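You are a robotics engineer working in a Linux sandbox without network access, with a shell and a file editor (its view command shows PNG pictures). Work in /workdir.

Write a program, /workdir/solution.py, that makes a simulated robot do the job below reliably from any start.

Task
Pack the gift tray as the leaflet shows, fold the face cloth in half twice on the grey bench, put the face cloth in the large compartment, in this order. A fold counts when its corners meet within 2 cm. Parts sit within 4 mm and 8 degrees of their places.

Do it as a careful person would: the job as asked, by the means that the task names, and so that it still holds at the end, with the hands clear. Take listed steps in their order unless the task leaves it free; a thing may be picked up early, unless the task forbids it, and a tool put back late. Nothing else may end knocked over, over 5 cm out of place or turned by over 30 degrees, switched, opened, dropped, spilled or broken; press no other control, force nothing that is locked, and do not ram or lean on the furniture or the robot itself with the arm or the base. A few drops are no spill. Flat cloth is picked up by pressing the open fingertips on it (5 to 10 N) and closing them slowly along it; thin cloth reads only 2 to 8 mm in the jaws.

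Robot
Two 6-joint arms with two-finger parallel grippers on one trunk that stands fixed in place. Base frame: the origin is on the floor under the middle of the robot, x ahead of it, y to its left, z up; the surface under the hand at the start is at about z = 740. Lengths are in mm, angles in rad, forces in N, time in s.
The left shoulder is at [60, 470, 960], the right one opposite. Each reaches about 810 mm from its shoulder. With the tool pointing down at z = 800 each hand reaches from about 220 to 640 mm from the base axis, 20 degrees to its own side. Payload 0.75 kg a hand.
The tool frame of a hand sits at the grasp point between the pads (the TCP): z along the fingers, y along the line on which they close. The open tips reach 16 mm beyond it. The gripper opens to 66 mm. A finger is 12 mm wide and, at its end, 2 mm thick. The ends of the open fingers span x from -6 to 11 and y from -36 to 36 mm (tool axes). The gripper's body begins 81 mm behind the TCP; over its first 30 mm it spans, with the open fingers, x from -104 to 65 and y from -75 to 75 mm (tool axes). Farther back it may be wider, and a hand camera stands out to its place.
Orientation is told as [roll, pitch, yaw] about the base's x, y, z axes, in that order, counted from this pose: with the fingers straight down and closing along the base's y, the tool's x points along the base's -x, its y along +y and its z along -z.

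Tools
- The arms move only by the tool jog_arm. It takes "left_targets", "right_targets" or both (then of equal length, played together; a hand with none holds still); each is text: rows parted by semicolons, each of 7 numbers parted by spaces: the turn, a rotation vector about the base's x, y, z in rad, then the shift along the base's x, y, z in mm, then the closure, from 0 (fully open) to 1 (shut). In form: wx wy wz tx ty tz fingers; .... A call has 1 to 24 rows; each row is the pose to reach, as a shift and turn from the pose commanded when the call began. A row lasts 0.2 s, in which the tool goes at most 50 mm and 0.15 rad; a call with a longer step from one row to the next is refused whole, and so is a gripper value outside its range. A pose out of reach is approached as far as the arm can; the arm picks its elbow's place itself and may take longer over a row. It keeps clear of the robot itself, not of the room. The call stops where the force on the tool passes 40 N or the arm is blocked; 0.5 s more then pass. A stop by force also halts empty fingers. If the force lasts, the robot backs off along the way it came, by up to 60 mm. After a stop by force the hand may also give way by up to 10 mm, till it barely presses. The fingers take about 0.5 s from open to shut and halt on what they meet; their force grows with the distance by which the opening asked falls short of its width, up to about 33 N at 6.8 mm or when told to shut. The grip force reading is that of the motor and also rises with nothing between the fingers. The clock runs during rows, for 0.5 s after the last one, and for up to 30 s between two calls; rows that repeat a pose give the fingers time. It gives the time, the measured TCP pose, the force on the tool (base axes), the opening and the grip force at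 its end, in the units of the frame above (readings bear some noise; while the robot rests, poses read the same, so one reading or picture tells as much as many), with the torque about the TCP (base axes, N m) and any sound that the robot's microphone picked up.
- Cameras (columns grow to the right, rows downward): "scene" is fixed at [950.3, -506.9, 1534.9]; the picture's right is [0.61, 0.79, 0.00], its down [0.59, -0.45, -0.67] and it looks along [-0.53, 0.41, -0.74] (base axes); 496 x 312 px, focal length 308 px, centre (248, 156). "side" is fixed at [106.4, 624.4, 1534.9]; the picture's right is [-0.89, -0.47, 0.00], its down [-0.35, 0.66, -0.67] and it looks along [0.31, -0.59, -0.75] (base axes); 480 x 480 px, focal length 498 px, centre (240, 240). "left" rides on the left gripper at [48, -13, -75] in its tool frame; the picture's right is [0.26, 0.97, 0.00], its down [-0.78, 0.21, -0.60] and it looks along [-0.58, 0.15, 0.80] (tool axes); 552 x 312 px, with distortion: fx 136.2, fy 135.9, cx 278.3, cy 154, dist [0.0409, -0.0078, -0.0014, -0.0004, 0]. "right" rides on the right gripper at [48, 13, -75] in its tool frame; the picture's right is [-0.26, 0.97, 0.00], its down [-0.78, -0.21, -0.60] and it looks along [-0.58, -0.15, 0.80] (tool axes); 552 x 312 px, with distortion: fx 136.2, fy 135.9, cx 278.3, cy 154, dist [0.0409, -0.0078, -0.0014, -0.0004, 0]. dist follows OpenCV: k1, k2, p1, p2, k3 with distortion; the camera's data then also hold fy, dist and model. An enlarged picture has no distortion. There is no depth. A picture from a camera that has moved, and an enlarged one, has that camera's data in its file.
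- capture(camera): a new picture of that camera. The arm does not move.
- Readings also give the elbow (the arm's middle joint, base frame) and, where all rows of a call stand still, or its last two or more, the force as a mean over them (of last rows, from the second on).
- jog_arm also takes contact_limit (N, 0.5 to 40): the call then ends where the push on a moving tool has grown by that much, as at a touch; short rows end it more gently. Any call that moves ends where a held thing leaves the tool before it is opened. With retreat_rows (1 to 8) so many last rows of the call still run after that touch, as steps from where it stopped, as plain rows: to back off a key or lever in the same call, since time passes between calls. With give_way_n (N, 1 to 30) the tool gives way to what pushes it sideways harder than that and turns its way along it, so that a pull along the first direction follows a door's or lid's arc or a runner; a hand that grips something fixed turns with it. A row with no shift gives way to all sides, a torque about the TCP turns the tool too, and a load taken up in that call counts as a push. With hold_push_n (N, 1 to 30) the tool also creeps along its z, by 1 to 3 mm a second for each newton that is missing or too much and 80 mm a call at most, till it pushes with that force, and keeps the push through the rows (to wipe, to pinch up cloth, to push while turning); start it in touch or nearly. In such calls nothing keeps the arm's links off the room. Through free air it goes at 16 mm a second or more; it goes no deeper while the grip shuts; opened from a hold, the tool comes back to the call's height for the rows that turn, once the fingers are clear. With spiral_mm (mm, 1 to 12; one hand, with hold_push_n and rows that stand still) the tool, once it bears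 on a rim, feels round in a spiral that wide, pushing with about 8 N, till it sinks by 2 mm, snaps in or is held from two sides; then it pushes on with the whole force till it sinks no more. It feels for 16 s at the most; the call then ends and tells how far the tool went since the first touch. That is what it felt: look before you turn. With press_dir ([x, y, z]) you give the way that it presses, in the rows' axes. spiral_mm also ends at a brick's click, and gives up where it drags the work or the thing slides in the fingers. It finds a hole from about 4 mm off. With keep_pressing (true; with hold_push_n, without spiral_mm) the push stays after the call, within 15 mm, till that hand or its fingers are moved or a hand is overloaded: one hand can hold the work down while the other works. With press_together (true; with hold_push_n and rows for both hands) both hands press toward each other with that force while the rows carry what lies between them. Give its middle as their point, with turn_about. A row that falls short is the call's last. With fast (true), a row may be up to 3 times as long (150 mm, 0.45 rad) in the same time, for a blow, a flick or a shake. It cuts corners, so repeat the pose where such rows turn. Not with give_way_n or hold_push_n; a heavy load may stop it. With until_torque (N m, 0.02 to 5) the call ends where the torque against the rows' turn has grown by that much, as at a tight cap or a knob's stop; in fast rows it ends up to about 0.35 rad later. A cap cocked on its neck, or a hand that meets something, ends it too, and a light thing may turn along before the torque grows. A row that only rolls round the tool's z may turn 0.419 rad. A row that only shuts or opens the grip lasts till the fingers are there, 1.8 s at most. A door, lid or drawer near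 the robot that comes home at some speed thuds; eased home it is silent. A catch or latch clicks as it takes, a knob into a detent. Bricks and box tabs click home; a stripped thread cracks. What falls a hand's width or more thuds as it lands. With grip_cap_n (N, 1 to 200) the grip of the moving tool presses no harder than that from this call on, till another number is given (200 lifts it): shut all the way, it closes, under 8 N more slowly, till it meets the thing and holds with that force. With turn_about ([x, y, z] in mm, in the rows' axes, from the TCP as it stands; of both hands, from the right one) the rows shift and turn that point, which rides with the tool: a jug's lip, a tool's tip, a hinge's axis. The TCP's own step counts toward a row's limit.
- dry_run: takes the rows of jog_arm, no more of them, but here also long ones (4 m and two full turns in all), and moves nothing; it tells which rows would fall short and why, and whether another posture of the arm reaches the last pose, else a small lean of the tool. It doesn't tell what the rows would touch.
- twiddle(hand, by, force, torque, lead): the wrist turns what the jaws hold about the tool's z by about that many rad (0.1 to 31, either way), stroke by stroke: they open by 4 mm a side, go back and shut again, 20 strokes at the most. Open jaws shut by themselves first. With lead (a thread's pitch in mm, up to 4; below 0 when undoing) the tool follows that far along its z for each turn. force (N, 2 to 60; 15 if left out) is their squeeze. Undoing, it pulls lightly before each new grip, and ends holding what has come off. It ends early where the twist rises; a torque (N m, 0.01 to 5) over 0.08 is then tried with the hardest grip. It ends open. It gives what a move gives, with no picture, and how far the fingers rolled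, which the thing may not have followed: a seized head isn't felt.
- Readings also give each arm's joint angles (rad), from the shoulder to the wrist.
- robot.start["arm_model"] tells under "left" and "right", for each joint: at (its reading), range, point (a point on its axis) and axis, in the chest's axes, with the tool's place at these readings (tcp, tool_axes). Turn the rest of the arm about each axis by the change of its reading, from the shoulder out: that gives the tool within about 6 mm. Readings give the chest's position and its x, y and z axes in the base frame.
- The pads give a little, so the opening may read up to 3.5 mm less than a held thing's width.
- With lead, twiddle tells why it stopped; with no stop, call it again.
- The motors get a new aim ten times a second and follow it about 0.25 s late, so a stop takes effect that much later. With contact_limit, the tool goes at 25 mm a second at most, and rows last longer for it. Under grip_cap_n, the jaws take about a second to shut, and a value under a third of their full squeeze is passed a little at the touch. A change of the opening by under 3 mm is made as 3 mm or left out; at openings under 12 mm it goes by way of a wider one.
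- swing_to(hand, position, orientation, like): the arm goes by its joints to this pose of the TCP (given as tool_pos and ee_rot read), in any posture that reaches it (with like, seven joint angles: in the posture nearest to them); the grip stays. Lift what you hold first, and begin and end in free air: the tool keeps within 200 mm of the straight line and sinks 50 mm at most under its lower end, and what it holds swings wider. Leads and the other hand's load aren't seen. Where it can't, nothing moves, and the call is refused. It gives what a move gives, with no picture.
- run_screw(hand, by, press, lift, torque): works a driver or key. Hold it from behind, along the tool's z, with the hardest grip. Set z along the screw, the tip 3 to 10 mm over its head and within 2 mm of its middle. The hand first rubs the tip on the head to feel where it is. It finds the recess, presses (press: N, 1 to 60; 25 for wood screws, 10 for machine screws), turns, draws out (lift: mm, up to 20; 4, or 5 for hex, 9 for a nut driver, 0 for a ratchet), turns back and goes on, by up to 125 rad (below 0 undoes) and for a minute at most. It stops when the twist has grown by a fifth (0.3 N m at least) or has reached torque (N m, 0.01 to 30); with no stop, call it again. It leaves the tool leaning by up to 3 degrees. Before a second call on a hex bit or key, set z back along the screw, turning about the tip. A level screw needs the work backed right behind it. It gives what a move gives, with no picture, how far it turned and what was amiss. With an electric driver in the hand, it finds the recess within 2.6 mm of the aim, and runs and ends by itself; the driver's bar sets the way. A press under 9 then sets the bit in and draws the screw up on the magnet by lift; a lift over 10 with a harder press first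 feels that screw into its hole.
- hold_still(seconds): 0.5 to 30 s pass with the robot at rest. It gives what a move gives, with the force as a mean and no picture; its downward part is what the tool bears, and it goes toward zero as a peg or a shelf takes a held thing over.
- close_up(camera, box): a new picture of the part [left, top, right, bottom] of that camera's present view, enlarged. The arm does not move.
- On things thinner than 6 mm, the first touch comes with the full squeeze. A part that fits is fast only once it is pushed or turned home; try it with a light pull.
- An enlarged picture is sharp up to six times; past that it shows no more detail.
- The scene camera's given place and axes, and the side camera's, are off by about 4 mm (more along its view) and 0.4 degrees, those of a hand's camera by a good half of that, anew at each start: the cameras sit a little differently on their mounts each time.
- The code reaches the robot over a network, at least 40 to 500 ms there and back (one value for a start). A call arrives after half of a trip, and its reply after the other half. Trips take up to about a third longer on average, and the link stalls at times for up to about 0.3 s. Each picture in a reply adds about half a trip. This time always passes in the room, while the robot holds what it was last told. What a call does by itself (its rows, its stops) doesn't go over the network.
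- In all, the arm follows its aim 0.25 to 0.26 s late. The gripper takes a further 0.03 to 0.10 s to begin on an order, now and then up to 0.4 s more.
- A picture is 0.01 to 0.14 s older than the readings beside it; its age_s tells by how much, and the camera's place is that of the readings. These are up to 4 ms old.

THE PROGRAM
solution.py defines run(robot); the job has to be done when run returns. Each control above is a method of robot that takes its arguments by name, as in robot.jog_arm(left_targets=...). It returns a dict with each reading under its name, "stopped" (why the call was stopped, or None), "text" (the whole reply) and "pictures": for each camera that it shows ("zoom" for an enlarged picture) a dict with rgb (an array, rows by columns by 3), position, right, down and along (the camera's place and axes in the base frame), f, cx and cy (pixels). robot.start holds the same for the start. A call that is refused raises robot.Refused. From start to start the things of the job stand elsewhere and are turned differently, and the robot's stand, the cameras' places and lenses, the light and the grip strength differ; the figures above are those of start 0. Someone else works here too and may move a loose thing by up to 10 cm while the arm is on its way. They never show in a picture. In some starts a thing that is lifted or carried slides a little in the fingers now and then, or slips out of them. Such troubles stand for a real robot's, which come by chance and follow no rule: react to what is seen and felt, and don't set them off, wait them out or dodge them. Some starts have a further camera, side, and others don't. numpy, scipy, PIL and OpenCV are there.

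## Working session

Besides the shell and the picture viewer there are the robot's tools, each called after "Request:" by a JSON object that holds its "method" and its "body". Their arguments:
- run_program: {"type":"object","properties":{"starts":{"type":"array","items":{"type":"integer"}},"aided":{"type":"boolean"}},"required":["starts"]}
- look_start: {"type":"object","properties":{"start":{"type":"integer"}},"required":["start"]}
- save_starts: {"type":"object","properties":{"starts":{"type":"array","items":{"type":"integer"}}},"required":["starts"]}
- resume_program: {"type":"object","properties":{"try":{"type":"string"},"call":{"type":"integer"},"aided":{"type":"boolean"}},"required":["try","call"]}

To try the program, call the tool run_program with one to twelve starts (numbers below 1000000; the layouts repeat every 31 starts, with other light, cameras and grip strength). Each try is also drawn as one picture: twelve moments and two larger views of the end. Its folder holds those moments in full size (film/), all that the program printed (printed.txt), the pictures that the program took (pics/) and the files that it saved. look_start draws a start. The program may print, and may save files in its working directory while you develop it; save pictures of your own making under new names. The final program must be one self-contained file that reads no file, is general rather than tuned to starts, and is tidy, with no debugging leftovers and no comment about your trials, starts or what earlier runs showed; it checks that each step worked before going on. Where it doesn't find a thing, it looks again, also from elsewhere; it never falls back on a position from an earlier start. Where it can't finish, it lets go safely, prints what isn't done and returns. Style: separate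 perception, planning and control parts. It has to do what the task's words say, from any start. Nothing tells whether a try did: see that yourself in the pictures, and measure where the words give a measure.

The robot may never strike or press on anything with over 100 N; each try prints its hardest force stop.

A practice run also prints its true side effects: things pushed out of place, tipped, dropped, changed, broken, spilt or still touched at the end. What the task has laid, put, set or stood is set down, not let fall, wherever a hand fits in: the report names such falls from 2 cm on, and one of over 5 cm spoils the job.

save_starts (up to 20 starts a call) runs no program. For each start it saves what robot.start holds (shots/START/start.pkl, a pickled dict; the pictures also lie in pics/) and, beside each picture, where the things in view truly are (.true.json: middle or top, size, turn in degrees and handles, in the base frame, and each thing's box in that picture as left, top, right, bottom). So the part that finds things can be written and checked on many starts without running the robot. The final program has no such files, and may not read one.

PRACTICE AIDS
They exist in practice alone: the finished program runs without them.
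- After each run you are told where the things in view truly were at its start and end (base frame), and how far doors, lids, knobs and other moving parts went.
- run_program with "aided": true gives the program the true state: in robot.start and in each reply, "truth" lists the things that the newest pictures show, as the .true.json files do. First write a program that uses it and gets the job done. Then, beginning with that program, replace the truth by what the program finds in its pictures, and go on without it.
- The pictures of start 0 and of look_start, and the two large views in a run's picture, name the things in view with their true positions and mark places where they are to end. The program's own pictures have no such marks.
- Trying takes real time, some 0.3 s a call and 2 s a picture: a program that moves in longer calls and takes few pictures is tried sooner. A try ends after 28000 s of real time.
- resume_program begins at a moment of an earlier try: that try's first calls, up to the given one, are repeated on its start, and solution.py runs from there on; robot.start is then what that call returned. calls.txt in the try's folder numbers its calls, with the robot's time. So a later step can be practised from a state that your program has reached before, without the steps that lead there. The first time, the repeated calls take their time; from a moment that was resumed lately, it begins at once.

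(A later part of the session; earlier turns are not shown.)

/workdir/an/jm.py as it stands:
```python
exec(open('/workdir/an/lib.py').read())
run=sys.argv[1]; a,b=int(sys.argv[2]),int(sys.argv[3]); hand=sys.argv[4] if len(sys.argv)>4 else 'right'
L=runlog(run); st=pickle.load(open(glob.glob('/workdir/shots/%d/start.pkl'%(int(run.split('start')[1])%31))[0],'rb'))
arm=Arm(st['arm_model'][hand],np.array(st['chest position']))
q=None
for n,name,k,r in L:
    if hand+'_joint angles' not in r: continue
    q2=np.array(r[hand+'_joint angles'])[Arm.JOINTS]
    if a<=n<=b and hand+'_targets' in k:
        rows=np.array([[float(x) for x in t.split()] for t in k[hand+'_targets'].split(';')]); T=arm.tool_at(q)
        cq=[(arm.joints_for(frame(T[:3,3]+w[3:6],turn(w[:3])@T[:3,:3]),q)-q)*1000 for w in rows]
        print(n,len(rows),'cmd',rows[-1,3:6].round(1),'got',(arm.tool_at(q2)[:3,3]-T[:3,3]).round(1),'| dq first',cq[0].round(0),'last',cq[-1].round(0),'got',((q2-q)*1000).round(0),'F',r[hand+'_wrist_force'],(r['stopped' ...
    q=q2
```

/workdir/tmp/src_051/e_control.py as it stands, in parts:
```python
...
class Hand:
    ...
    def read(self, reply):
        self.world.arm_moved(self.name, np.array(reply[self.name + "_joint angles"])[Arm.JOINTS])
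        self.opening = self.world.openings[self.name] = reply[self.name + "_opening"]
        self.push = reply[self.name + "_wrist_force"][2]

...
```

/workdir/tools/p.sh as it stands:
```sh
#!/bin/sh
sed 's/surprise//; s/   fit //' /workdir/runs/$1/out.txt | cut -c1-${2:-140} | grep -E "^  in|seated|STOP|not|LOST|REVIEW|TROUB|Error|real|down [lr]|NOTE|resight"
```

View /workdir/runs/052_start9/film.png

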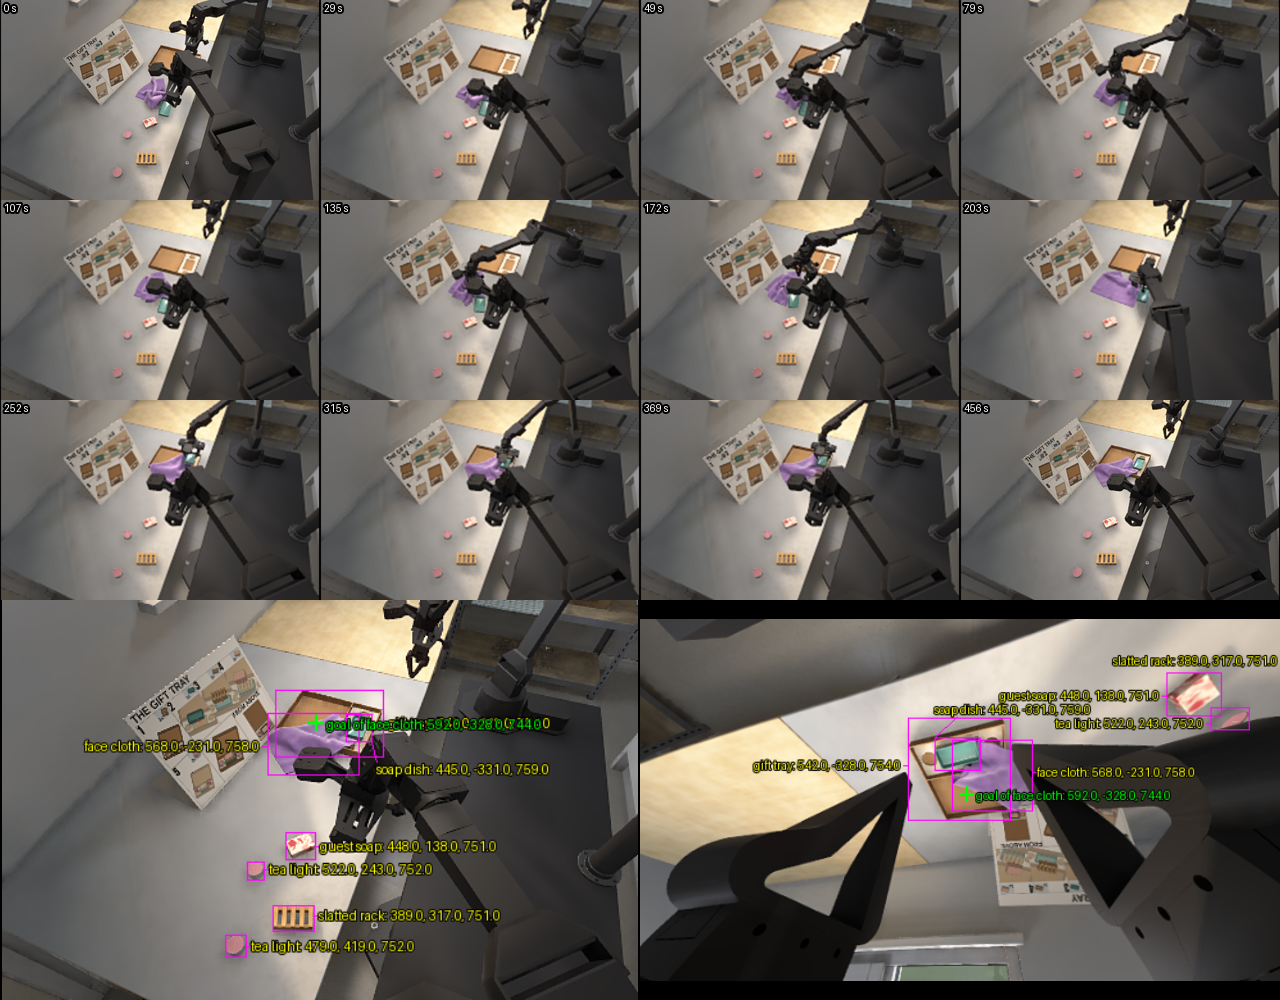

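```bash
cd /workdir && for s in 10 12 13 16 17 18 19 20 21 25 30; do echo "== $s"; grep "cloth beside" runs/052_start$s/out.txt | awk '$4>0{printf "%s/%s ",$3,$4}'; echo; tools/p.sh 052_start$s 110 | grep -v "down [lr]" | sed 's/stopped in row \([0-9]*\) (\([a-z]*\) hand): \(.\{30\}\).*/\1 \2 \3/'; done | cut -c1-110
```

```text
== 10

STOP 59 2 right the force on the tool changed 
  in [-0.    0.96 -2.45  0.01 -0.   -0.  ] 6.0
seated [ 0.21 -1.19] raw [ 0.29 -2.46  2.31] 0.2 4.4 tilt 0.037
  in [-0.96  0.7  -0.64  0.02  0.   -0.01] 6.3
seated [ 2.27 -0.32] raw [ 1.98 -1.75  3.28] -1.4 4.1 tilt 0.018
seated [1.68 1.33] raw [ 1.51 -0.37  1.61] 0.9 2.8 tilt 0.035
  in [-0.37  0.49 -0.1   0.   -0.    0.  ] 5.2
seated [-0.22 -0.57] raw [-0.15 -0.48 -0.18] 0.0 -0.1 tilt 0.003
  in [-0.88 -0.27 -0.06  0.   -0.    0.  ] 6.2
seated [-0.16 -0.96] raw [-0.09 -1.32 -0.05] 0.0 0.2 tilt 0.016
seated [ 1.71 -2.29] raw [ 1.49 -2.46  3.03] 1.1 3.9 tilt 0.023
seated [-0.39 -2.19] raw [-0.57 -1.9   3.15] 0.0 4.1 tilt 0.052
seated [-0.06 -0.39] raw [-0.35  0.13  1.01] 0.0 1.7 tilt 0.037
seated [-7.25 -2.53] raw [-7.   -2.69  3.13] 1.1 4.4 tilt 0.035
seated [-9.81 -2.66] raw [-9.6  -2.14  3.38] 0.0 4.3 tilt 0.051
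seated [-9.36 -0.45] raw [-9.08  0.18  0.77] 0.0 1.5 tilt 0.04
seated [ 0.3  -1.15] raw [ 0.56 -1.84  1.79] 0.6 2.3 tilt 0.013
seated [-0.96 -2.03] raw [-0.87 -2.06 -0.46] 0.0 -0.4 tilt 0.006
seated [ 0.04 -0.53] raw [ 0.05 -0.57  1.04] 0.0 1.5 tilt 0.025
real 1018 sim 503
== 12

  in [-0.11 -0.33 -0.85 -0.   -0.   -0.  ] 6.7
seated [ 1.34 -0.92] raw [ 1.5  -1.32  0.84] 0.2 1.5 tilt 0.015
  in [-1.08  0.39 -0.22  0.   -0.   -0.  ] 3.1
seated [ 1.79 -1.18] raw [ 1.5  -1.86  1.6 ] -0.9 2.1 tilt 0.01
seated [ 0.31 -4.92] raw [ 0.5  -1.66 -4.53] -0.1 -2.7 tilt 0.047
seated [ 1.51 -0.98] raw [ 1.08 -0.84  1.49] -0.5 2.6 tilt 0.03
  in [ 0.75 -0.26 -1.57  0.   -0.   -0.  ] 6.4
seated [-0.56 -0.82] raw [-0.46 -0.74  3.65] 0.0 4.5 tilt 0.044
STOP 242 2 right the force on the tool changed 
  in [ 0.03 -0.42 -0.88  0.   -0.   -0.  ] 5.2
seated [ 0.1  -0.77] raw [ 0.11 -0.35 -0.34] 0.0 -0.1 tilt 0.013
seated [ 1.57 -1.74] raw [ 1.35 -1.38  1.61] -0.5 1.9 tilt 0.009
seated [-0.65  0.07] raw [-0.81  0.78  4.05] 0.0 5.1 tilt 0.053
seated [-0.21 -0.18] raw [-0.2   0.53  0.29] 0.0 0.9 tilt 0.034
seated [ 1.65 -2.08] raw [ 1.39 -1.69  1.75] -0.5 2.1 tilt 0.01
seated [-0.64 -0.17] raw [-0.78  0.62  4.07] 0.0 5.0 tilt 0.051
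seated [-0.14 -0.28] raw [-0.24  0.42  0.59] 0.0 1.3 tilt 0.038
real 993 sim 507
== 13

  in [-0.4   1.02 -0.71  0.01 -0.    0.  ] 2.3
seated [0.19 0.73] raw [ 0.29 -0.91  4.28] -0.1 6.0 tilt 0.033
  in [ 0.73  1.45 -0.37 -0.    0.01 -0.  ] 7.8
seated [-0.21  0.73] raw [-0.09 -0.6   3.87] 0.2 5.4 tilt 0.032
  in [-0.75  1.45 -0.96  0.01  0.01  0.  ] 6.8
seated [1.44 0.04] raw [ 1.23 -0.3   2.  ] -0.1 2.6 tilt 0.01
  in [ 1.69  2.24  0.22 -0.    0.   -0.01] 3.9
seated [-0.5  -1.44] raw [-0.73 -1.95  1.43] 0.2 1.7 tilt 0.006
STOP 162 3 right the force on the tool changed 
  in [-0.74 -0.18 -8.78  0.01  0.    0.01] 2.6
  in: tipped [-0. -0.] [0. 0.]
STOP 171 3 right the force on the tool changed 
  in [ 4.23  1.91 -3.32  0.01  0.01  0.01] -5.5
  in: tipped [-0.  0.] [-1.03  0.95]
  in [ 0.1   0.25  0.22  0.   -0.    0.  ] 4.1
seated [-1.04  2.21] raw [-1.21  1.52  1.5 ] -0.4 2.0 tilt 0.011
  in [ 0.85  1.29 -0.27 -0.   -0.   -0.  ] 4.7
seated [0.48 0.86] raw [0.26 0.31 1.36] 0.2 1.7 tilt 0.007
seated [1.46 0.13] raw [ 1.31 -0.03  0.98] 0.0 1.2 tilt 0.007
  in [ 0.38  0.59 -0.22  0.    0.   -0.  ] 8.6
seated [-0.47 -0.74] raw [-0.28 -1.02  1.64] 0.0 2.2 tilt 0.029
  in [0.27 0.33 0.07 0.   0.   0.01] 8.8
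seated [0.33 0.07] raw [ 0.13  0.16 -0.6 ] 0.0 -0.4 tilt 0.011
seated [ 1.61 -1.39] raw [ 1.58 -0.94  1.53] 0.1 2.2 tilt 0.016
seated [-0.76 -0.38] raw [-0.97  0.55  4.07] 0.0 4.9 tilt 0.044
seated [ 0.67 -0.01] raw [0.33 0.18 1.55] 0.0 2.1 tilt 0.03
STOP 359 3 right the held thing left the tool; 
STOP 370 2 left the held thing left the tool; 
seated [ 1.71 -1.34] raw [ 1.67 -0.89  1.48] 0.1 2.1 tilt 0.015
seated [-0.73 -0.32] raw [-0.88  0.71  3.84] 0.0 4.6 tilt 0.041
seated [0.69 0.08] raw [0.4  0.31 1.66] 0.0 2.3 tilt 0.032
real 1127 sim 639
== 16

NOTE 52 left hand out of reach, approached as far as the arm can: row 12 (row 12: joint 2 at its end (1 is at 
LOST soap dish [294.3  -60.82 785.98  -1.24  -0.04   0.08] 57.0
STOP 54 1 left the force on the tool changed 
NOTE 58 left hand out of reach, approached as far as the arm can: row 2 (row 2: the arm is stretched; short by
  in [-0.86  0.33 -0.87  0.01  0.   -0.  ] 3.9
seated [ 1.41 -0.52] raw [ 1.24 -0.98  1.49] 0.1 1.5 tilt 0.001
  in [ 0.64  0.8   1.17  0.   -0.   -0.  ] 4.2
seated [-0.32 -1.02] raw [-0.6  -1.68  1.39] -0.1 2.0 tilt 0.013
seated [0.99 0.65] raw [1.05 0.49 1.21] -0.5 1.7 tilt 0.012
STOP 222 2 right the force on the tool changed 
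  in [ 1.4   0.28 -1.23  0.01  0.   -0.  ] 6.6
seated [-1.02  0.25] raw [-1.17  0.96 -1.31] 0.0 -1.0 tilt 0.017
  in [ 0.9  -0.55 -1.43  0.   -0.01 -0.  ] 4.2
seated [-0.81 -0.01] raw [-1.23  0.44 -1.03] 0.0 -0.6 tilt 0.022
seated [ 1.18 -0.27] raw [ 0.91 -0.43  1.47] -0.6 1.9 tilt 0.013
seated [-0.87 -1.56] raw [-0.97 -0.77  4.27] 0.0 5.3 tilt 0.056
seated [-0.75 -0.15] raw [-0.95 -0.02  2.49] 0.0 3.2 tilt 0.04
STOP 275 4 right the held thing left the tool; 
NOTE 343 right hand out of reach, approached as far as the arm can: row 6 (row 6: joint 2 at its end (1 is at 
seated [ 1.22 -0.58] raw [ 0.94 -0.71  1.31] -0.7 1.8 tilt 0.012
seated [-0.93 -1.76] raw [-1.03 -0.82  4.57] 0.0 5.6 tilt 0.055
seated [-0.62 -0.2 ] raw [-0.76  0.04  2.47] 0.0 3.3 tilt 0.045
real 1125 sim 618
== 17

  in [ 0.69  0.25 -0.29  0.    0.01 -0.01] 6.4
seated [-0.58 -0.41] raw [-0.7  -0.48  1.65] 0.5 2.9 tilt 0.025
  in [ 1.38  1.94  0.91  0.    0.   -0.  ] 4.3
seated [-1.27 -2.19] raw [-1.45 -2.67  1.49] -0.0 1.6 tilt 0.003
  in [-1.15  0.13 -0.46  0.   -0.   -0.  ] 3.4
seated [ 0.66 -0.46] raw [ 0.48 -1.14  1.55] -0.1 2.0 tilt 0.01
seated [ 1.44 -0.47] raw [ 1.51 -0.5  -0.17] 0.3 0.0 tilt 0.005
  in [ 0.17  0.71 -1.02  0.01 -0.01 -0.  ] 7.9
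seated [-0.26 -0.43] raw [-0.46 -0.17 -0.95] 0.0 -0.7 tilt 0.012
  in [ 0.61 -0.57 -0.18  0.    0.    0.  ] 4.5
seated [-0.41  0.37] raw [-0.44  0.61  0.09] 0.0 0.3 tilt 0.011
seated [ 1.61 -1.75] raw [ 1.93 -1.55 -0.08] 0.5 0.5 tilt 0.017
seated [-0.49 -2.41] raw [-0.76 -1.17  4.59] 0.0 5.5 tilt 0.047
seated [-0.79  0.24] raw [-0.95  0.52  1.99] 0.0 2.7 tilt 0.039
seated [ 1.65 -1.86] raw [ 1.94 -1.63 -0.13] 0.5 0.5 tilt 0.017
seated [-0.47 -2.56] raw [-0.7  -1.13  4.81] 0.0 5.6 tilt 0.042
seated [-0.79  0.1 ] raw [-1.12  0.2   2.25] 0.0 2.9 tilt 0.037
real 1192 sim 626
== 18

  in [ 0.06 -0.31  0.05  0.    0.01  0.  ] 9.7
seated [ 0.8  -0.04] raw [ 0.72 -0.56  2.61] 1.0 3.4 tilt 0.015
  in [-1.07 -1.05 -1.03  0.02 -0.   -0.  ] 3.6
seated [ 1.49 -0.29] raw [ 1.26 -0.85  1.51] -1.1 1.9 tilt 0.008
seated [ 1.8  -0.47] raw [ 1.85 -0.7   0.41] 0.0 0.6 tilt 0.006
  in [ 0.76  1.12  0.63 -0.    0.    0.01] 5.5
seated [-0.97 -0.87] raw [-0.63 -0.83  3.64] 0.0 4.4 tilt 0.041
STOP 229 2 right the force on the tool changed 
  in [ 0.32 -1.08 -2.65  0.01 -0.    0.  ] -0.8
  in: tipped [0.   0.16] [0.05 1.6 ]
  in [ 0.29  1.42 -0.67  0.   -0.01  0.01] 7.8
seated [-0.34  0.46] raw [-0.57  0.96 -0.83] 0.0 -0.6 tilt 0.013
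seated [ 2.05 -1.63] raw [ 2.   -1.65 -0.03] 0.0 0.1 tilt 0.003
seated [-0.97 -0.59] raw [-1.11  0.42  4.47] 0.0 5.4 tilt 0.049
seated [0.15 0.05] raw [-0.21 -0.    2.55] 0.0 3.2 tilt 0.034
STOP 423 6 left the held thing left the tool; 
STOP 461 5 left the force on the tool passed i
    if s.n > LIMIT[0] or time.time() - s.t0 > LIMIT[1]: raise RuntimeError('debug limit')
RuntimeError: debug limit
real 1801 sim 1087
== 19

STOP 40 2 right the force on the tool changed 
  in [ 1.26 -0.35 -4.49 -0.    0.    0.  ] 1.7
  in: tipped [-0.01 -0.01] [0. 0.]
STOP 53 2 right the force on the tool changed 
  in [ 0.39  0.53 -4.65  0.    0.01 -0.  ] 4.1
  in: tipped [-0.  0.] [-1.03  0.95]
STOP 60 2 right the force on the tool changed 
  in [ 0.09  0.14 -4.29  0.    0.    0.  ] 2.5
  in: tipped [-0.01 -0.01] [ 0.12 -1.39]
STOP 69 2 right the force on the tool changed 
  in [ 0.9  -0.46 -4.37  0.01  0.   -0.  ] 3.7
  in: tipped [ 0.   -0.01] [0.85 1.11]
  in [-1.68 -0.93 -3.04  0.   -0.01 -0.  ] 28.6
seated [1.97 4.  ] raw [1.5  3.99 4.06] -0.0 7.5 tilt 0.065
STOP 98 2 right the force on the tool changed 
  in [-0.96 -0.08 -2.13  0.   -0.    0.01] 1.9
seated [0.57 3.57] raw [0.23 2.2  5.49] -0.3 6.9 tilt 0.025
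  in [0.09 2.05 0.2  0.01 0.   0.  ] 6.8
seated [-0.19  0.45] raw [-0.16 -0.86  3.17] 0.1 4.9 tilt 0.032
  in [-0.65  0.02  0.57  0.01 -0.    0.  ] 3.0
seated [0.68 2.32] raw [0.5  1.95 1.33] -0.7 1.4 tilt 0.002
  in [-0.79 -0.01  0.09  0.    0.    0.01] 4.6
seated [1.44 2.09] raw [1.25 1.76 1.34] -0.2 1.5 tilt 0.004
seated [1.35 2.6 ] raw [1.29 2.34 0.22] -0.1 0.5 tilt 0.009
seated [1.66 1.83] raw [1.62 1.6  0.21] -0.0 0.5 tilt 0.007
STOP 294 2 right the force on the tool changed 
  in [ 3.23  1.28 -1.91  0.    0.01  0.01] -6.0
seated [-1.27 -1.49] raw [-0.87 -0.95  4.14] 0.0 4.7 tilt 0.031
  in [-0.63 -0.11 -0.05  0.01 -0.   -0.01] 3.4
seated [0.77 0.19] raw [ 0.78  0.32 -0.21] 0.0 -0.2 tilt 0.003
seated [1.84 0.35] raw [ 1.8   0.18 -0.4 ] -0.0 -0.1 tilt 0.008
seated [-0.98 -1.36] raw [-1.2  -0.24  4.36] 0.0 5.2 tilt 0.043
seated [0.57 0.49] raw [0.46 1.   1.53] 0.0 2.3 tilt 0.042
seated [1.85 0.27] raw [ 1.8   0.14 -0.16] -0.0 0.1 tilt 0.006
seated [-1.   -1.44] raw [-1.22 -0.33  4.28] 0.0 5.1 tilt 0.043
seated [0.62 0.52] raw [0.58 1.07 1.53] 0.0 2.4 tilt 0.045
real 1126 sim 646
== 20

STOP 58 2 right the force on the tool changed 
  in [-1.17  0.53 -5.1  -0.01 -0.01 -0.01] 2.5
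  in: tipped [-0.    0.03] [0. 0.]
  in [ 0.5   0.93  0.41 -0.   -0.   -0.  ] 7.3
seated [-0.15 -0.11] raw [-0.02 -1.68  2.91] 0.2 5.2 tilt 0.041
LOST soap dish [ 330.61 -404.76  773.96    1.55    0.     -0.02] 48.6
seated [-1.86 -0.02] raw [-1.34  0.33 -2.56] 0.0 -1.0 tilt 0.028
STOP 119 4 right the held thing left the tool; 
LOST slatted rack [282.52 -16.27 797.44   1.56  -0.    -0.01] 0.0
  in [ 0.48 -0.17  0.8  -0.    0.01  0.  ] 3.6
seated [1.43 0.47] raw [1.19 0.08 1.17] -0.3 1.4 tilt 0.005
  in [-0.11  0.19  0.8   0.01  0.   -0.  ] 3.4
seated [-0.45  0.57] raw [-0.65  0.13  1.24] -0.4 1.4 tilt 0.004
seated [0.97 1.21] raw [0.9  0.54 1.03] 0.2 1.5 tilt 0.014
  in [-1.68  0.79 -0.68  0.   -0.01 -0.01] 5.2
seated [ 0.95 -1.2 ] raw [ 1.14 -1.11  3.73] 0.0 4.5 tilt 0.039
STOP 289 2 right the force on the tool changed 
  in [-0.02  0.69 -1.75  0.01  0.   -0.01] -3.9
seated [-0.04 -0.41] raw [ 0.08 -0.06  0.25] 0.0 0.6 tilt 0.019
seated [ 1.15 -0.39] raw [ 1.21 -0.48  0.23] 0.3 0.5 tilt 0.006
seated [ 0.88 -0.66] raw [ 0.56 -0.1   3.38] 0.0 4.2 tilt 0.046
seated [-0.25 -0.37] raw [-0.38 -0.09  2.05] 0.0 2.8 tilt 0.04
STOP 395 3 right the held thing left the tool; 
seated [-7.23 -0.51] raw [-6.84 -0.6  -0.16] 0.3 0.3 tilt 0.017
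seated [-8.1  -0.82] raw [-8.14 -0.28  3.26] 0.0 4.1 tilt 0.045
seated [-9.1 -0.6] raw [-8.73 -0.45  2.03] 0.0 2.8 tilt 0.042
seated [ 0.47 -0.02] raw [ 0.35 -0.49  0.85] 0.3 1.4 tilt 0.014
seated [ 0.56 -0.54] raw [ 0.4  -0.33  0.33] 0.0 0.5 tilt 0.01
seated [-0.13 -0.54] raw [-0.16 -0.22  0.7 ] 0.0 1.3 tilt 0.032
real 1124 sim 597
== 21

  in [ 0.16  0.9  -0.96  0.    0.   -0.01] 7.4
seated [-0.24  0.88] raw [-0.23  1.02 -0.63] 0.5 -0.4 tilt 0.004
  in [-0.26 -0.47  0.17  0.    0.   -0.01] 6.3
LOST slatted rack [ 326.61 -311.03  830.77    1.54   -0.      0.01] 47.8
LOST slatted rack [435.18 -19.51 861.95  -0.     0.16  -0.01] 65.8
LOST slatted rack [426.67 -11.74 857.42   0.11   0.09   0.01] 65.8
LOST slatted rack [427.44 -18.62 858.36   0.07   0.04  -0.  ] 65.8
LOST slatted rack [424.15 -11.34 861.09   0.11   0.04   0.01] 65.8
LOST slatted rack [426.14 -19.95 859.2    0.08   0.04   0.  ] 65.8
LOST slatted rack [423.07 -20.98 858.69   0.07   0.04  -0.01] 65.8
TROUBLE the slatted rack is not in its place
real 518 sim 363
== 25

  in [-0.33  0.01 -0.78  0.    0.   -0.01] 5.4
seated [-0.17 -1.  ] raw [-0.19 -1.02  0.41] 0.8 0.7 tilt 0.006
  in [-1.95  0.4   0.33 -0.01 -0.    0.  ] 3.5
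seated [ 0.23 -1.05] raw [ 0.17 -1.44  1.37] 0.2 1.4 tilt 0.002
seated [ 0.  -0.3] raw [-0.13 -0.46  0.03] 0.3 0.4 tilt 0.009
STOP 183 2 right the force on the tool changed 
  in [-0.1  -0.23 -1.7  -0.   -0.   -0.01] 0.5
seated [0.42 2.73] raw [ 0.74  2.18 -2.7 ] 0.0 -1.7 tilt 0.052
  in [0.73 0.8  0.21 0.   0.   0.  ] 6.3
seated [-0.4  -0.93] raw [-0.25 -0.85 -0.19] 0.0 -0.1 tilt 0.006
seated [ 0.05 -1.42] raw [ 0.13 -1.52 -0.77] 0.3 -0.7 tilt 0.002
seated [ 0.18 -1.02] raw [-0.15 -1.79  9.38] 0.0 13.4 tilt 0.217
seated [-0.46 -0.63] raw [-0.62 -0.55  0.46] 0.0 0.7 tilt 0.011
seated [-0.49 -0.03] raw [-0.54  0.1   0.34] 0.0 0.4 tilt 0.003
STOP 309 3 left the held thing left the tool; 
STOP 337 4 right the held thing left the tool; 
seated [ 0.08 -1.7 ] raw [ 0.14 -1.75 -0.65] 0.3 -0.6 tilt 0.001
seated [ 0.27 -1.05] raw [-0.23 -1.64  9.49] 0.0 13.4 tilt 0.21
seated [-0.53 -0.75] raw [-0.75 -0.32  0.62] 0.0 1.1 tilt 0.027
seated [-0.04  1.14] raw [-0.16  1.16  0.19] 0.0 0.3 tilt 0.005
real 1168 sim 658
== 30
0/18 
  in [-0.38 -1.14 -0.71  0.    0.   -0.01] 5.3
seated [0.57 1.55] raw [0.39 1.55 0.05] 0.0 0.4 tilt 0.01
  in [ 1.09  0.6   0.44  0.01 -0.01  0.  ] 3.2
seated [-0.77  0.62] raw [-0.98  0.09  1.33] -0.7 1.6 tilt 0.006
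seated [-1.43 -0.75] raw [-1.81 -0.26 -1.25] 0.3 -0.5 tilt 0.024
  in [ 0.84 -0.32 -0.36  0.    0.   -0.  ] 3.5
seated [-0.98  0.04] raw [-0.68 -0.13  0.27] 0.0 0.5 tilt 0.014
  in [ 0.42 -0.99 -0.05  0.   -0.   -0.  ] 5.5
seated [-0.44  0.88] raw [-0.66  0.7   0.55] 0.0 0.7 tilt 0.007
seated [-1.24 -2.47] raw [-0.73 -2.13 -1.22] 0.3 -0.2 tilt 0.027
seated [-1.4  -1.77] raw [-1.55 -1.73  2.14] 0.0 2.9 tilt 0.043
seated [-0.52  1.45] raw [-0.84  1.25  1.9 ] 0.0 2.2 tilt 0.018
STOP 257 7 right the held thing left the tool; 
seated [-1.27 -2.94] raw [-0.79 -2.67 -1.92] 0.3 -1.0 tilt 0.024
seated [-1.36 -1.78] raw [-1.5  -1.83  1.56] 0.0 2.2 tilt 0.034
seated [-0.56  0.77] raw [-0.89  0.76  1.56] 0.0 2.0 tilt 0.022
real 1187 sim 638
```

```bash
cd /workdir && grep -v "^ pose" runs/052_start19/out.txt | sed -n 5,45p | cut -c1-130; grep -v "^ pose" runs/052_start10/out.txt | grep -n "" | sed -n 25,52p | cut -c1-130; ls runs/052_start19/f0[3-4]*.jpg runs/052_start10/f0[56]*.jpg | tr '\n' ' '
```

```text
   fit n21 right [' dish'] q=[0.98] surprise 3 err [-3.3  3.9 -0. ]
  cloth beside 0 0
  line [ 25.49  -6.69 -81.87   0.09   0.01   0.02]
   fit n23 right [' dish'] q=[0.82] surprise 7 err [-3.8  3.2 -0. ]
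  line [-7.66 -3.83 -8.69  0.01 -0.01 -0.02]
   fit n25 right [' dish'] q=[0.87] surprise 0 err [-4.1  3.2 -0. ]
  line [ 0.96 -0.05  1.4  -0.    0.    0.  ]
  down right soap dish [2.6  2.17 6.69 0.   0.01 0.01]
  shut [-2.1   1.62  7.85 -0.   -0.01  0.01] 57.5
   fit n31 right [' dish'] q=[0.94] surprise 1 err [-4.2  3.5  1.4]
   fit n33 right [' dish'] q=[0.99] surprise 0 err [-1.1  3.6  1.8]
   fit n33 right [' dish', ' tray'] q=[0.99 1.  ] surprise 2 err [-1.1  3.3  1.2] err [-1.8  1.9  0.1]
  line [ -3.41 -12.01 -39.67   0.     0.04  -0.04]
   fit n35 right [' dish'] q=[0.98] surprise 0 err [-2.5  2.2  1.1]
   fit n35 right [' dish', ' tray'] q=[0.97 1.  ] surprise 0 err [-3.   2.1  1.3] err [-2.3  2.   0. ]
  line [ 0.61  1.61 -0.67 -0.    0.    0.  ]
   fit n37 right [' dish'] q=[0.94] surprise 0 err [-2.   2.5  1.9]
   fit n37 right [' dish', ' tray'] q=[0.94 1.  ] surprise 0 err [-1.9  2.5  1.9] err [-2.2  2.   0. ]
  line [-1.47  0.18 -1.28  0.    0.   -0.  ]
   fit n39 right [' dish'] q=[0.98] surprise 0 err [-2.4  2.3  1. ]
   fit n39 right [' dish', ' tray'] q=[0.98 0.99] surprise 0 err [-2.6  2.3  1. ] err [-2.3  2.   0. ]
  line [ 1.13 -0.64  0.59 -0.01 -0.    0.01]
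STOP 40 stopped in row 2 (right hand): the force on the tool changed by as much as was asked; the commanded pose now lies on the r
  in [ 1.26 -0.35 -4.49 -0.    0.    0.  ] 1.7
   fit n42 right [' dish'] q=[0.97] surprise 1 err [-1.5  2.1  1.6]
   fit n42 right [' dish', ' tray'] q=[0.96 0.98] surprise 1 err [-1.9  1.9  1.3] err [-3.   1.1  0. ]
  in: tipped [-0.01 -0.01] [0. 0.]
  line [  2.86  -0.22 -16.69  -0.01   0.01  -0.  ]
   fit n44 right [' dish'] q=[0.91] surprise 0 err [-2.8  2.   2.1]
   fit n44 right [' dish', ' tray'] q=[0.92 0.99] surprise 2 err [-3.   1.9  2.4] err [-3.4  2.   0. ]
  line [-2.7   0.16 -0.81  0.01 -0.01 -0.  ]
   fit n46 right [' dish'] q=[0.95] surprise 0 err [-3.3  1.6  1.5]
   fit n46 right [' dish', ' tray'] q=[0.95 1.  ] surprise 1 err [-3.6  1.6  1.4] err [-3.4  2.1  0. ]
  line [ 1.06  0.61  0.2  -0.    0.01  0.01]
   fit n48 right [' dish'] q=[0.98] surprise 0 err [-2.4  3.1  2.1]
   fit n48 right [' dish', ' tray'] q=[0.98 1.  ] surprise 1 err [-2.3  3.1  2.3] err [-3.4  2.3  0. ]
  line [-1.4  -0.82 -0.65 -0.   -0.    0.  ]
   fit n50 right [' dish'] q=[0.98] surprise 0 err [-3.5  1.9  2.3]
   fit n50 right [' dish', ' tray'] q=[0.98 0.99] surprise 0 err [-3.5  1.9  2.3] err [-3.4  2.4  0. ]
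  line [ 1.86  0.17  0.35  0.    0.   -0.01]
   fit n52 right [' dish'] q=[0.95] surprise 0 err [-3.5  2.1  1.5]
25:   fit n48 right [' dish'] q=[0.98] surprise 1 err [3.3 6.4 0.1]
26:   fit n50 right [' dish'] q=[0.99] surprise 0 err [7.4 5.2 2.8]
27:   fit n50 right [' dish', ' tray'] q=[0.99 0.98] surprise 2 err [5.4 4.3 2.1] err [5.3 3.3 0.1]
28:  line [ -3.26  -5.55 -30.5   -0.01  -0.01  -0.03]
29:   fit n52 right [' dish'] q=[1.] surprise 0 err [5.4 3.7 1.4]
30:   fit n52 right [' dish', ' tray'] q=[0.99 1.  ] surprise 3 err [4.1 3.3 2. ] err [4.2 3.2 0. ]
31:  line [ 0.91  1.32 -0.51  0.   -0.01  0.  ]
32:   fit n54 right [' dish'] q=[0.95] surprise 0 err [5.  2.7 1.9]
33:   fit n54 right [' dish', ' tray'] q=[0.97 1.  ] surprise 1 err [5.1 2.6 1.9] err [4.3 3.4 0. ]
34:  line [-1.05  1.08  1.56  0.   -0.   -0.  ]
35:   fit n56 right [' dish'] q=[0.96] surprise 0 err [4.7 3.4 1.8]
36:   fit n56 right [' dish', ' tray'] q=[0.96 0.99] surprise 1 err [4.8 3.5 2. ] err [4.2 3.4 0. ]
37:  line [ 0.25 -1.76 -0.48 -0.   -0.   -0.  ]
38:   fit n58 right [' dish'] q=[0.99] surprise 0 err [5.1 2.9 2. ]
39:   fit n58 right [' dish', ' tray'] q=[0.98 0.99] surprise 0 err [4.9 2.8 2. ] err [4.2 3.4 0. ]
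40:  line [ 0.11  0.95 -0.51  0.   -0.   -0.  ]
41:STOP 59 stopped in row 2 (right hand): the force on the tool changed by as much as was asked; the commanded pose now lies on th
42:  in [-0.    0.96 -2.45  0.01 -0.   -0.  ] 6.0
43:   fit n62 right [' dish', ' tray'] q=[0.94 1.  ] surprise 3 err [ 5.   2.2 -0.7] err [4.  4.2 0. ]
44:seated [ 0.21 -1.19] raw [ 0.29 -2.46  2.31] 0.2 4.4 tilt 0.037
45:   fit n67 left [' rack'] q=[0.93] surprise 3 err [-3.5  2.7  0.5]
46:  cloth beside 0 0
47:  line [  2.21   0.26 -84.8    0.1   -0.     0.01]
48:   fit n69 left [' rack'] q=[0.94] surprise 4 err [-1.1  3.8  0.6]
49:  line [ 1.64  0.19  2.46  0.01 -0.   -0.01]
50:  down left slatted rack [ 1.69  1.25 -0.63  0.01 -0.   -0.01]
51:  shut [ 1.65  1.28 -0.04  0.01 -0.   -0.01] 47.5
52:   fit n74 left [' rack'] q=[0.96] surprise 1 err [0.1 2.2 0.6]
runs/052_start10/f050_014.jpg runs/052_start10/f050_015.jpg runs/052_start10/f052_016.jpg runs/052_start10/f052_017.jpg runs/052_start10/f054_018.jpg runs/052_start10/f054_019.jpg runs/052_start10/f056_020.jpg runs/052_start10/f056_021.jpg runs/052_start10/f058_022.jpg runs/052_start10/f058_023.jpg runs/052_start10/f062_024.jpg runs/052_start10/f067_025.jpg runs/052_start10/f069_026.jpg runs/052_start19/f031_008.jpg runs/052_start19/f033_009.jpg runs/052_start19/f033_010.jpg runs/052_start19/f035_011.jpg runs/052_start19/f035_012.jpg runs/052_start19/f037_013.jpg runs/052_start19/f037_014.jpg runs/052_start19/f039_015.jpg runs/052_start19/f039_016.jpg runs/052_start19/f042_017.jpg runs/052_start19/f042_018.jpg runs/052_start19/f044_019.jpg runs/052_start19/f044_020.jpg runs/052_start19/f046_021.jpg runs/052_start19/f046_022.jpg runs/052_start19/f048_023.jpg runs/052_start19/f048_024.jpg 
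```

```bash
cd /workdir && python3 an/jm.py 052_start19 22 30 right; grep -v "^ pose" runs/052_start21/out.txt | cut -c1-130 | sed -n 52,125p
```

```text
22 8 cmd [ 31.   -5.2 -66.1] got [ 31.8  -4.3 -70.3] | dq first [-11.  13.  12. -16. -28. -25.] last [ -52.   65.   98.   -3. -212. -122.] got [ -53.   82.   79.   -2. -205. -136.] F [4.3, 7.5, 1.2] 
24 4 cmd [-7.6 -3.3 -9.5] got [ -8.7  -3.1 -10.1] | dq first [ 26.  -1. -27. -27.  34. -16.] last [  9.   2.  30.  -1. -11.  -2.] got [ 11.   2.  31.   0. -12.  -4.] F [3.6, 7.2, 0.6] 
26 1 cmd [0. 0. 0.] got [-0.3 -0.5 -0.6] | dq first [0. 0. 0. 0. 0. 0.] last [0. 0. 0. 0. 0. 0.] got [0. 0. 2. 0. 0. 0.] F [4.1, 6.2, 1.2] 
27 4 cmd [ -2.3  -4.4 -37.6] got [ -1.3  -1.7 -28.5] | dq first [ 0. 39. -2.  0. -9.  0.] last [ -0.  67.  -2.   0. -37.   0.] got [  0.  45.  10.   2. -47.   5.] F [1.2, 2.6, 3.0] 
28 1 cmd [4.1 1.2 0. ] got [3.3 1.5 0. ] | dq first [ -0.  -0.   0. -17. -14.   0.] last [ -0.  -0.   0. -17. -14.   0.] got [  0.   0.   0. -12. -14.   0.] F [2.7, 3.6, 2.1] 
29 1 cmd [0. 0. 0.] got [ 1.2 -1.1 -1.1] | dq first [0. 0. 0. 0. 0. 0.] last [0. 0. 0. 0. 0. 0.] got [-2.  2.  0. -2.  0.  0.] F [0.5, 1.6, 6.1] 
30 2 cmd [ 3.3  6.3 40.4] got [-1.7 -4.5  8.6] | dq first [  0. -45.  -2.  -0.  31.   0.] last [  0. -61. -19.  -0.  49.   0.] got [  0. -11.  -8.  -2.  47.   0.] F [-1.4, -1.3, -5.6] 
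  line [-1.14 -0.2   3.22 -0.    0.    0.  ]
  down left slatted rack [ 0.11  0.61 -1.21 -0.    0.   -0.  ]
  shut [ 0.55  1.5   0.72 -0.    0.    0.  ] 47.0
   fit n89 left [' rack'] q=[0.95] surprise 0 err [ 2.8 -9.2 -0.3]
   fit n91 left [' rack'] q=[0.94] surprise 0 err [-2.6 -8.4 -1. ]
relay [291.18 -56.   740.  ] [ 2.29  0.53  2.26  0.    0.   -0.01]
   fit n96 left [' rack'] q=[0.91] surprise 1 err [-1.7 -8.3  0.5]
   fit n99 right [' rack'] q=[0.93] surprise 3 err [-0.6 -7.7  0.5]
  cloth beside 0 0
  line [  3.58  -0.34 -76.88  -0.01   0.02   0.03]
   fit n101 right [' rack'] q=[0.93] surprise 1 err [-0.5 -7.5  0.5]
  line [ 0.07  1.13 -0.74  0.01 -0.01 -0.01]
  down right slatted rack [-0.45  1.68  0.46  0.01 -0.01 -0.01]
  shut [-1.    1.95  1.4   0.01 -0.   -0.01] 47.2
   fit n106 right [' rack'] q=[0.98] surprise 1 err [ 0.5 -7.4  0.2]
   fit n108 right [' rack'] q=[0.77] surprise 1 err [-4.7 -5.8 -0.4]
   fit n108 right [' rack'] q=[0.08] surprise 0 err [-4.8 -5.4 -0.7]
   fit n108 right [' rack'] q=[0.16] surprise 51 err [ -5.3 -13.9  -6.1]
   fit n108 right [' rack'] q=[0.77] surprise 0 err [-4.7 -5.8 -0.4]
   fit n108 right [' rack'] q=[0.44] surprise 17 err [-4.7  7.   0.4]
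   fit n108 right [' rack'] q=[0.47] surprise 47 err [ -4.9 -23.4  -3.5]
   fit n108 right [' rack'] q=[0.79] surprise 0 err [-4.7 -5.9 -0.3]
   fit n108 right [' rack'] q=[0.44] surprise 7 err [-4.7  7.6 -0.4]
   fit n108 right [' rack'] q=[0.54] surprise 7 err [ -4.9 -24.6  -2.4]
   fit n108 right [' rack'] q=[0.79] surprise 0 err [-4.7 -5.9 -0.3]
   fit n108 right [' rack'] q=[0.45] surprise 1 err [-4.7  7.9 -0.8]
   fit n108 right [' rack'] q=[0.56] surprise 1 err [ -4.8 -24.8  -2.1]
   fit n108 right [' rack', ' tray'] q=[0.78 0.97] surprise 5 err [-2.  -4.7  1.3] err [-3.3 -5.6 -0.1]
   fit n108 right [' rack', ' tray'] q=[0.78 0.97] surprise 5 err [-2.  -4.7  1.3] err [-3.3 -5.6 -0.1]
   fit n108 right [' rack', ' tray'] q=[0.78 0.97] surprise 5 err [-2.  -4.7  1.3] err [-3.3 -5.6 -0.1]
  line [ -5.63  -3.56 -25.66  -0.02  -0.02  -0.02]
   fit n110 right [' rack'] q=[0.9] surprise 0 err [-2.2 -4.2  1.5]
   fit n110 right [' rack', ' tray'] q=[0.91 1.  ] surprise 1 err [-1.7 -4.1  1.5] err [-3.4 -5.6 -0.1]
  line [-1.92 -1.08  0.17 -0.   -0.   -0.  ]
   fit n112 right [' rack'] q=[0.91] surprise 0 err [-2.1 -5.5  0.8]
   fit n112 right [' rack', ' tray'] q=[0.91 0.98] surprise 0 err [-2.2 -5.5  0.9] err [-3.4 -5.6 -0.1]
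  line [ 1.57  1.24 -0.26  0.    0.    0.  ]
   fit n114 right [' rack'] q=[0.91] surprise 0 err [-2.1 -4.8  1.1]
   fit n114 right [' rack', ' tray'] q=[0.91 1.  ] surprise 1 err [-2.1 -5.   1.1] err [-3.4 -5.5 -0.1]
  line [-0.58 -0.29  0.53  0.   -0.   -0.01]
  in [-0.26 -0.47  0.17  0.    0.   -0.01] 6.3
   fit n118 right [' rack', ' tray'] q=[0.06 0.48] surprise 3 err [  1.9  -2.3 -73.6] err [-2.5 -4.6 -0.1]
   fit n118 right [' rack', ' tray'] q=[0.16 0.5 ] surprise 11 err [  1.5   0.3 -68.2] err [-2.6 -5.  -0.1]
LOST slatted rack [ 326.61 -311.03  830.77    1.54   -0.      0.01] 47.8
   fit n122 right [' rack'] q=[0.4] surprise 1 err [ -13.   -11.2 -162.1]
   fit n122 right [' rack'] q=[0.31] surprise 3 err [ -22.3    3.7 -157.5]
   fit n122 right [' rack'] q=[0.3] surprise 3 err [  -5.   -24.2 -160. ]
   fit n122 right [' rack'] q=[0.31] surprise 0 err [  16.8  -58.2 -164.7]
   fit n122 right [' rack'] q=[0.29] surprise 1 err [  14.6  -54.8 -162.8]
   fit n122 right [' rack'] q=[0.29] surprise 1 err [  24.9  -71.5 -157.5]
   fit n122 right [' rack'] q=[0.18] surprise 1 err [  80.6   46.  -163.9]
   fit n124 right [' rack'] q=[0.23] surprise 2 err [  -0.5  -23.8 -169.4]
   fit n124 right [' rack'] q=[0.27] surprise 4 err [ -29.6   31.9 -148.9]
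   fit n124 right [' rack'] q=[0.08] surprise 30 err [ -64.7   75.4 -171.5]
   fit n124 right [' rack'] q=[0.08] surprise 1 err [ -75.    82.  -171.5]
   fit n124 right [' rack'] q=[0.33] surprise 15 err [ -56.8   88.1 -165.9]
   fit n124 right [' rack'] q=[0.33] surprise 27 err [ -34.3   99.2 -162.4]
   fit n124 right [' rack'] q=[0.32] surprise 15 err [ -57.1   87.2 -164.8]
   fit n150 right [' rack'] q=[0.37] surprise 0 err [  5.6  -5.  -23.5]
   fit n150 right [' rack'] q=[0.41] surprise 1 err [ 26.6  -4.5 -23.5]
   fit n150 right [' rack'] q=[0.28] surprise 1 err [-13.5  -6.  -23.5]
   fit n150 right [' rack'] q=[0.37] surprise 0 err [  5.4  -4.9 -23.5]
   fit n150 right [' rack'] q=[0.39] surprise 2 err [ 26.   -4.2 -23.5]
   fit n150 right [' rack'] q=[0.28] surprise 1 err [-13.5  -6.  -23.5]
LOST slatted rack [435.18 -19.51 861.95  -0.     0.16  -0.01] 65.8
   fit n154 right [' rack'] q=[0.56] surprise 3 err [  2.   -1.3 -23.5]
   fit n154 right [' rack'] q=[0.47] surprise 0 err [ 23.4   4.8 -23.5]
   fit n154 right [' rack'] q=[0.47] surprise 3 err [-16.5  -2.  -23.5]
   fit n159 right [' rack'] q=[0.27] surprise 6 err [  2.2  -4.5 -23.5]
   fit n159 right [' rack'] q=[0.36] surprise 0 err [  3.6  -7.8 -23.5]
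   fit n159 right [' rack'] q=[0.4] surprise 1 err [ 24.2  -6.  -23.5]
   fit n159 right [' rack'] q=[0.28] surprise 1 err [-15.6  -9.2 -23.5]
LOST slatted rack [426.67 -11.74 857.42   0.11   0.09   0.01] 65.8
   fit n163 right [' rack'] q=[0.57] surprise 1 err [  1.7 -10.6 -23.5]
```

```bash
cd /workdir && cat > an/rel.py <<'E'
import re,sys,numpy as np
np.set_printoptions(precision=1,suppress=True,linewidth=200)
key=sys.argv[1]
for r in sys.argv[2:]:
    L=open('runs/%s/out.txt'%r).read().split('\n'); out=[]; first=[]
    for k,l in enumerate(L):
        m=re.match(r"   fit n(\d+) (\w+) \['(.....)', ' tray'\] q=\[([\d. ]+)\].*err \[(.*)\] err \[(.*)\]",l)
        if m and m[3].strip()==key and L[k+1].startswith('seated'):
            e=np.array(m[5].split(),float)-np.array(m[6].split(),float); out.append('%s:%s'%(m[1],e))
        m=re.match(r"   fit n(\d+) (\w+) \['(.....)'\] q=\[([\d. ]+)\]",l)
        if m and m[3].strip()==key and float(m[4])<.97: first.append(m[1]+':'+m[4])
    print(r[4:],*out); 
    if key=='soap': print('      ',*first[:12])
E
R="052_start10 052_start12 052_start13 052_start16 052_start17 052_start18 052_start19 052_start20 052_start25 052_start30"; python3 an/rel.py soap $R; python3 an/rel.py dish $R;python3 an/rel.py rack $R; grep -n -A12 "^STOP 183" runs/052_start25/out.txt | cut -c1-140; ls runs/052_start30/pics | head -5; ls runs/052_start30/f*.jpg | tr '\n' ' ' | sed 's/runs.052_start30.//g'
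```

```text
start10 150:[ 1.3  1.7 -2.5] 237:[ 1.2  0.6 -1.1] 354:[-7.5  0.  -1. ] 359:[ 0.3  0.8 -2.4]
       105:0.78 107:0.43 109:0.46 123:0.82 126:0.89 128:0.67 130:0.64 145:0.91 147:0.88
start12 125:[ 4.5 10.5 -5.4] 146:[ 1.1 -0.5  0.6] 249:[ 1.2 -0.9  0.6] 361:[ 1.2 -1.2  0.7]
       101:0.75 104:0.35 104:0.19 105:0.33 105:0.81 107:0.43 107:0.5 114:0.12 114:0.41 114:0.38 114:0.41 116:0.41
start13 241:[1.2 1.2 0. ] 315:[1.3 2.5 0.6] 433:[1.4 2.5 0.5]
       212:0.78 212:0.94 215:0.41 215:0.44
start16 175:[-0.2  1.9  0.1] 254:[-0.2  1.8  0.5] 370:[-0.3  1.6  0.2]
       136:0.87
start17 180:[ 0.2 -0.9 -1.2] 288:[ 0.5 -1.5 -1.1] 420:[ 0.6 -1.6 -1.2]
       135:0.94
start18 151:[ 0.6  3.  -0.7] 246:[ 0.8  1.6 -1.1]
       110:0.93
start19 229:[ 0.2  3.7 -0.7] 249:[ 0.5  2.9 -0.7] 339:[ 0.8  1.  -1.3] 455:[ 0.7  0.8 -1.1]
       183:0.85 185:0.81 187:0.56 189:0.62 191:0.57 204:0.91
start20 208:[0.6 1.1 0. ] 296:[ 1.   0.6 -0.8] 428:[-7.3  0.5 -1.3] 433:[ 0.2  0.6 -0.3]
       173:0.96
start25 147:[ 0.8 -0.3 -0.9] 230:[ 1.   0.1 -1.7] 369:[ 1.  -0.2 -1.6]
       109:0.81 111:0.67 113:0.62 126:0.83 129:0.96
start30 127:[ 1.3  3.4 -2.3] 215:[ 1.9  1.3 -2.3] 333:[ 1.9  0.7 -3. ]
       106:0.92
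start10 62:[ 1.  -2.  -0.7]
start12 52:[ 0.2 -0.7  0.9]
start13 57:[-1.2  0.1  4.3] 76:[0.5 0.5 3.9] 95:[ 1.1 -0.2  2. ]
start16 85:[0.1 1.1 1.5]
start17 65:[ 1.1 -0.7  1.7]
start18 64:[0.5 3.3 2.5]
start19 82:[0.4 1.4 1.1] 101:[-1.   2.3  2.6] 124:[-0.6  1.7  3.2]
start20 68:[0.6 1.1 2.9] 83:[ 0.3  1.8 -2.5]
start25 61:[ 0.6 -2.5  0.5]
start30 62:[ 0.2 -0.4  0. ]
start10 100:[-0.1 -0.6 -1.3]
start12 96:[ 0.4 -1.3  1.1]
start13 138:[1.1 1.1 0.9] 181:[0.7 0.3 0.9] 198:[1.1 1.1 0.9]
start16 131:[0.3 1.5 0.8]
start17 109:[0.4 0.1 0.9] 130:[ 0.3 -0.1  1. ]
start18 105:[0.1 3.7 0.9]
start19 161:[-0.6  3.6  0.8] 178:[0.1 4.4 0.8]
start20 147:[1.  1.8 0.7] 168:[1.2 1.9 0.7]
start25 104:[ 0.  -1.7  0.9]
start30 101:[-0.2 -0.5  0.8]
153:STOP 183 stopped in row 2 (right hand): the force on the tool changed by as much as was asked; the commanded pose now lies on the row's 
154-  in [-0.1  -0.23 -1.7  -0.   -0.   -0.01] 0.5
155-   fit n184 right ['light'] q=[0.57] surprise 4 err [ 6.4  2.8 -2.5]
156-   fit n184 right ['light'] q=[0.81] surprise 1 err [ 6.3  1.8 -1.4]
157-   fit n187 right ['light', ' tray'] q=[0.9  0.95] surprise 4 err [ 6.4  2.3 -5.7] err [ 4.8 -0.7  0. ]
158-seated [0.42 2.73] raw [ 0.74  2.18 -2.7 ] 0.0 -1.7 tilt 0.052
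159-   fit n192 left ['light'] q=[0.95] surprise 3 err [ 7.6  3.3 -0. ]
160-  cloth beside 0 0
161-  line [ 31.32  11.17 -80.07   0.53   0.07  -0.  ]
162-   fit n194 left ['light'] q=[0.81] surprise 2 err [ 7.1  4.7 -0. ]
163-  line [ 0.42  1.07  2.41  0.01 -0.   -0.01]
164-  down left tea light [ 0.68  1.07 -1.1  -0.   -0.   -0.01]
165-  shut [ 0.24  1.28 -0.87 -0.   -0.   -0.01] 36.7
000_left.json
000_left.png
000_right.json
000_right.png
000_scene.json
f001_001.jpg f002_002.jpg f009_003.jpg f011_004.jpg f021_005.jpg f023_006.jpg f025_007.jpg f030_008.jpg f032_009.jpg f037_010.jpg f040_011.jpg f042_012.jpg f044_013.jpg f050_014.jpg f052_015.jpg f052_016.jpg f054_017.jpg f054_018.jpg f056_019.jpg f056_020.jpg f058_021.jpg f058_022.jpg f062_023.jpg f067_024.jpg f069_025.jpg f074_026.jpg f076_027.jpg f081_028.jpg f084_029.jpg f086_030.jpg f088_031.jpg f093_032.jpg f095_033.jpg f095_034.jpg f095_035.jpg f095_036.jpg f095_037.jpg f095_038.jpg f095_039.jpg f095_040.jpg f095_041.jpg f095_042.jpg f095_043.jpg f095_044.jpg f095_045.jpg f095_046.jpg f095_047.jpg f097_048.jpg f097_049.jpg f101_050.jpg f106_051.jpg f108_052.jpg f110_053.jpg f116_054.jpg f118_055.jpg f118_056.jpg f120_057.jpg f120_058.jpg f122_059.jpg f122_060.jpg f124_061.jpg f124_062.jpg f127_063.jpg f132_064.jpg f134_065.jpg f139_066.jpg f141_067.jpg f146_068.jpg f149_069.jpg f151_070.jpg f156_071.jpg f158_072.jpg f158_073.jpg f160_074.jpg f160_075.jpg f162_076.jpg f162_077.jpg f164_078.jpg f167_079.jpg f172_080.jpg f174_081.jpg f176_082.jpg f183_083.jpg f186_084.jpg f191_085.jpg f194_086.jpg f196_087.jpg f201_088.jpg f201_089.jpg f201_090.jpg f201_091.jpg f203_092.jpg f203_093.jpg f205_094.jpg f205_095.jpg f207_096.jpg f207_097.jpg f209_098.jpg f212_099.jpg f214_100.jpg f215_101.jpg f216_102.jpg f217_103.jpg f310_104.jpg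 f326_105.jpg f332_106.jpg f333_107.jpg f334_108.jpg f335_109.jpg 
```

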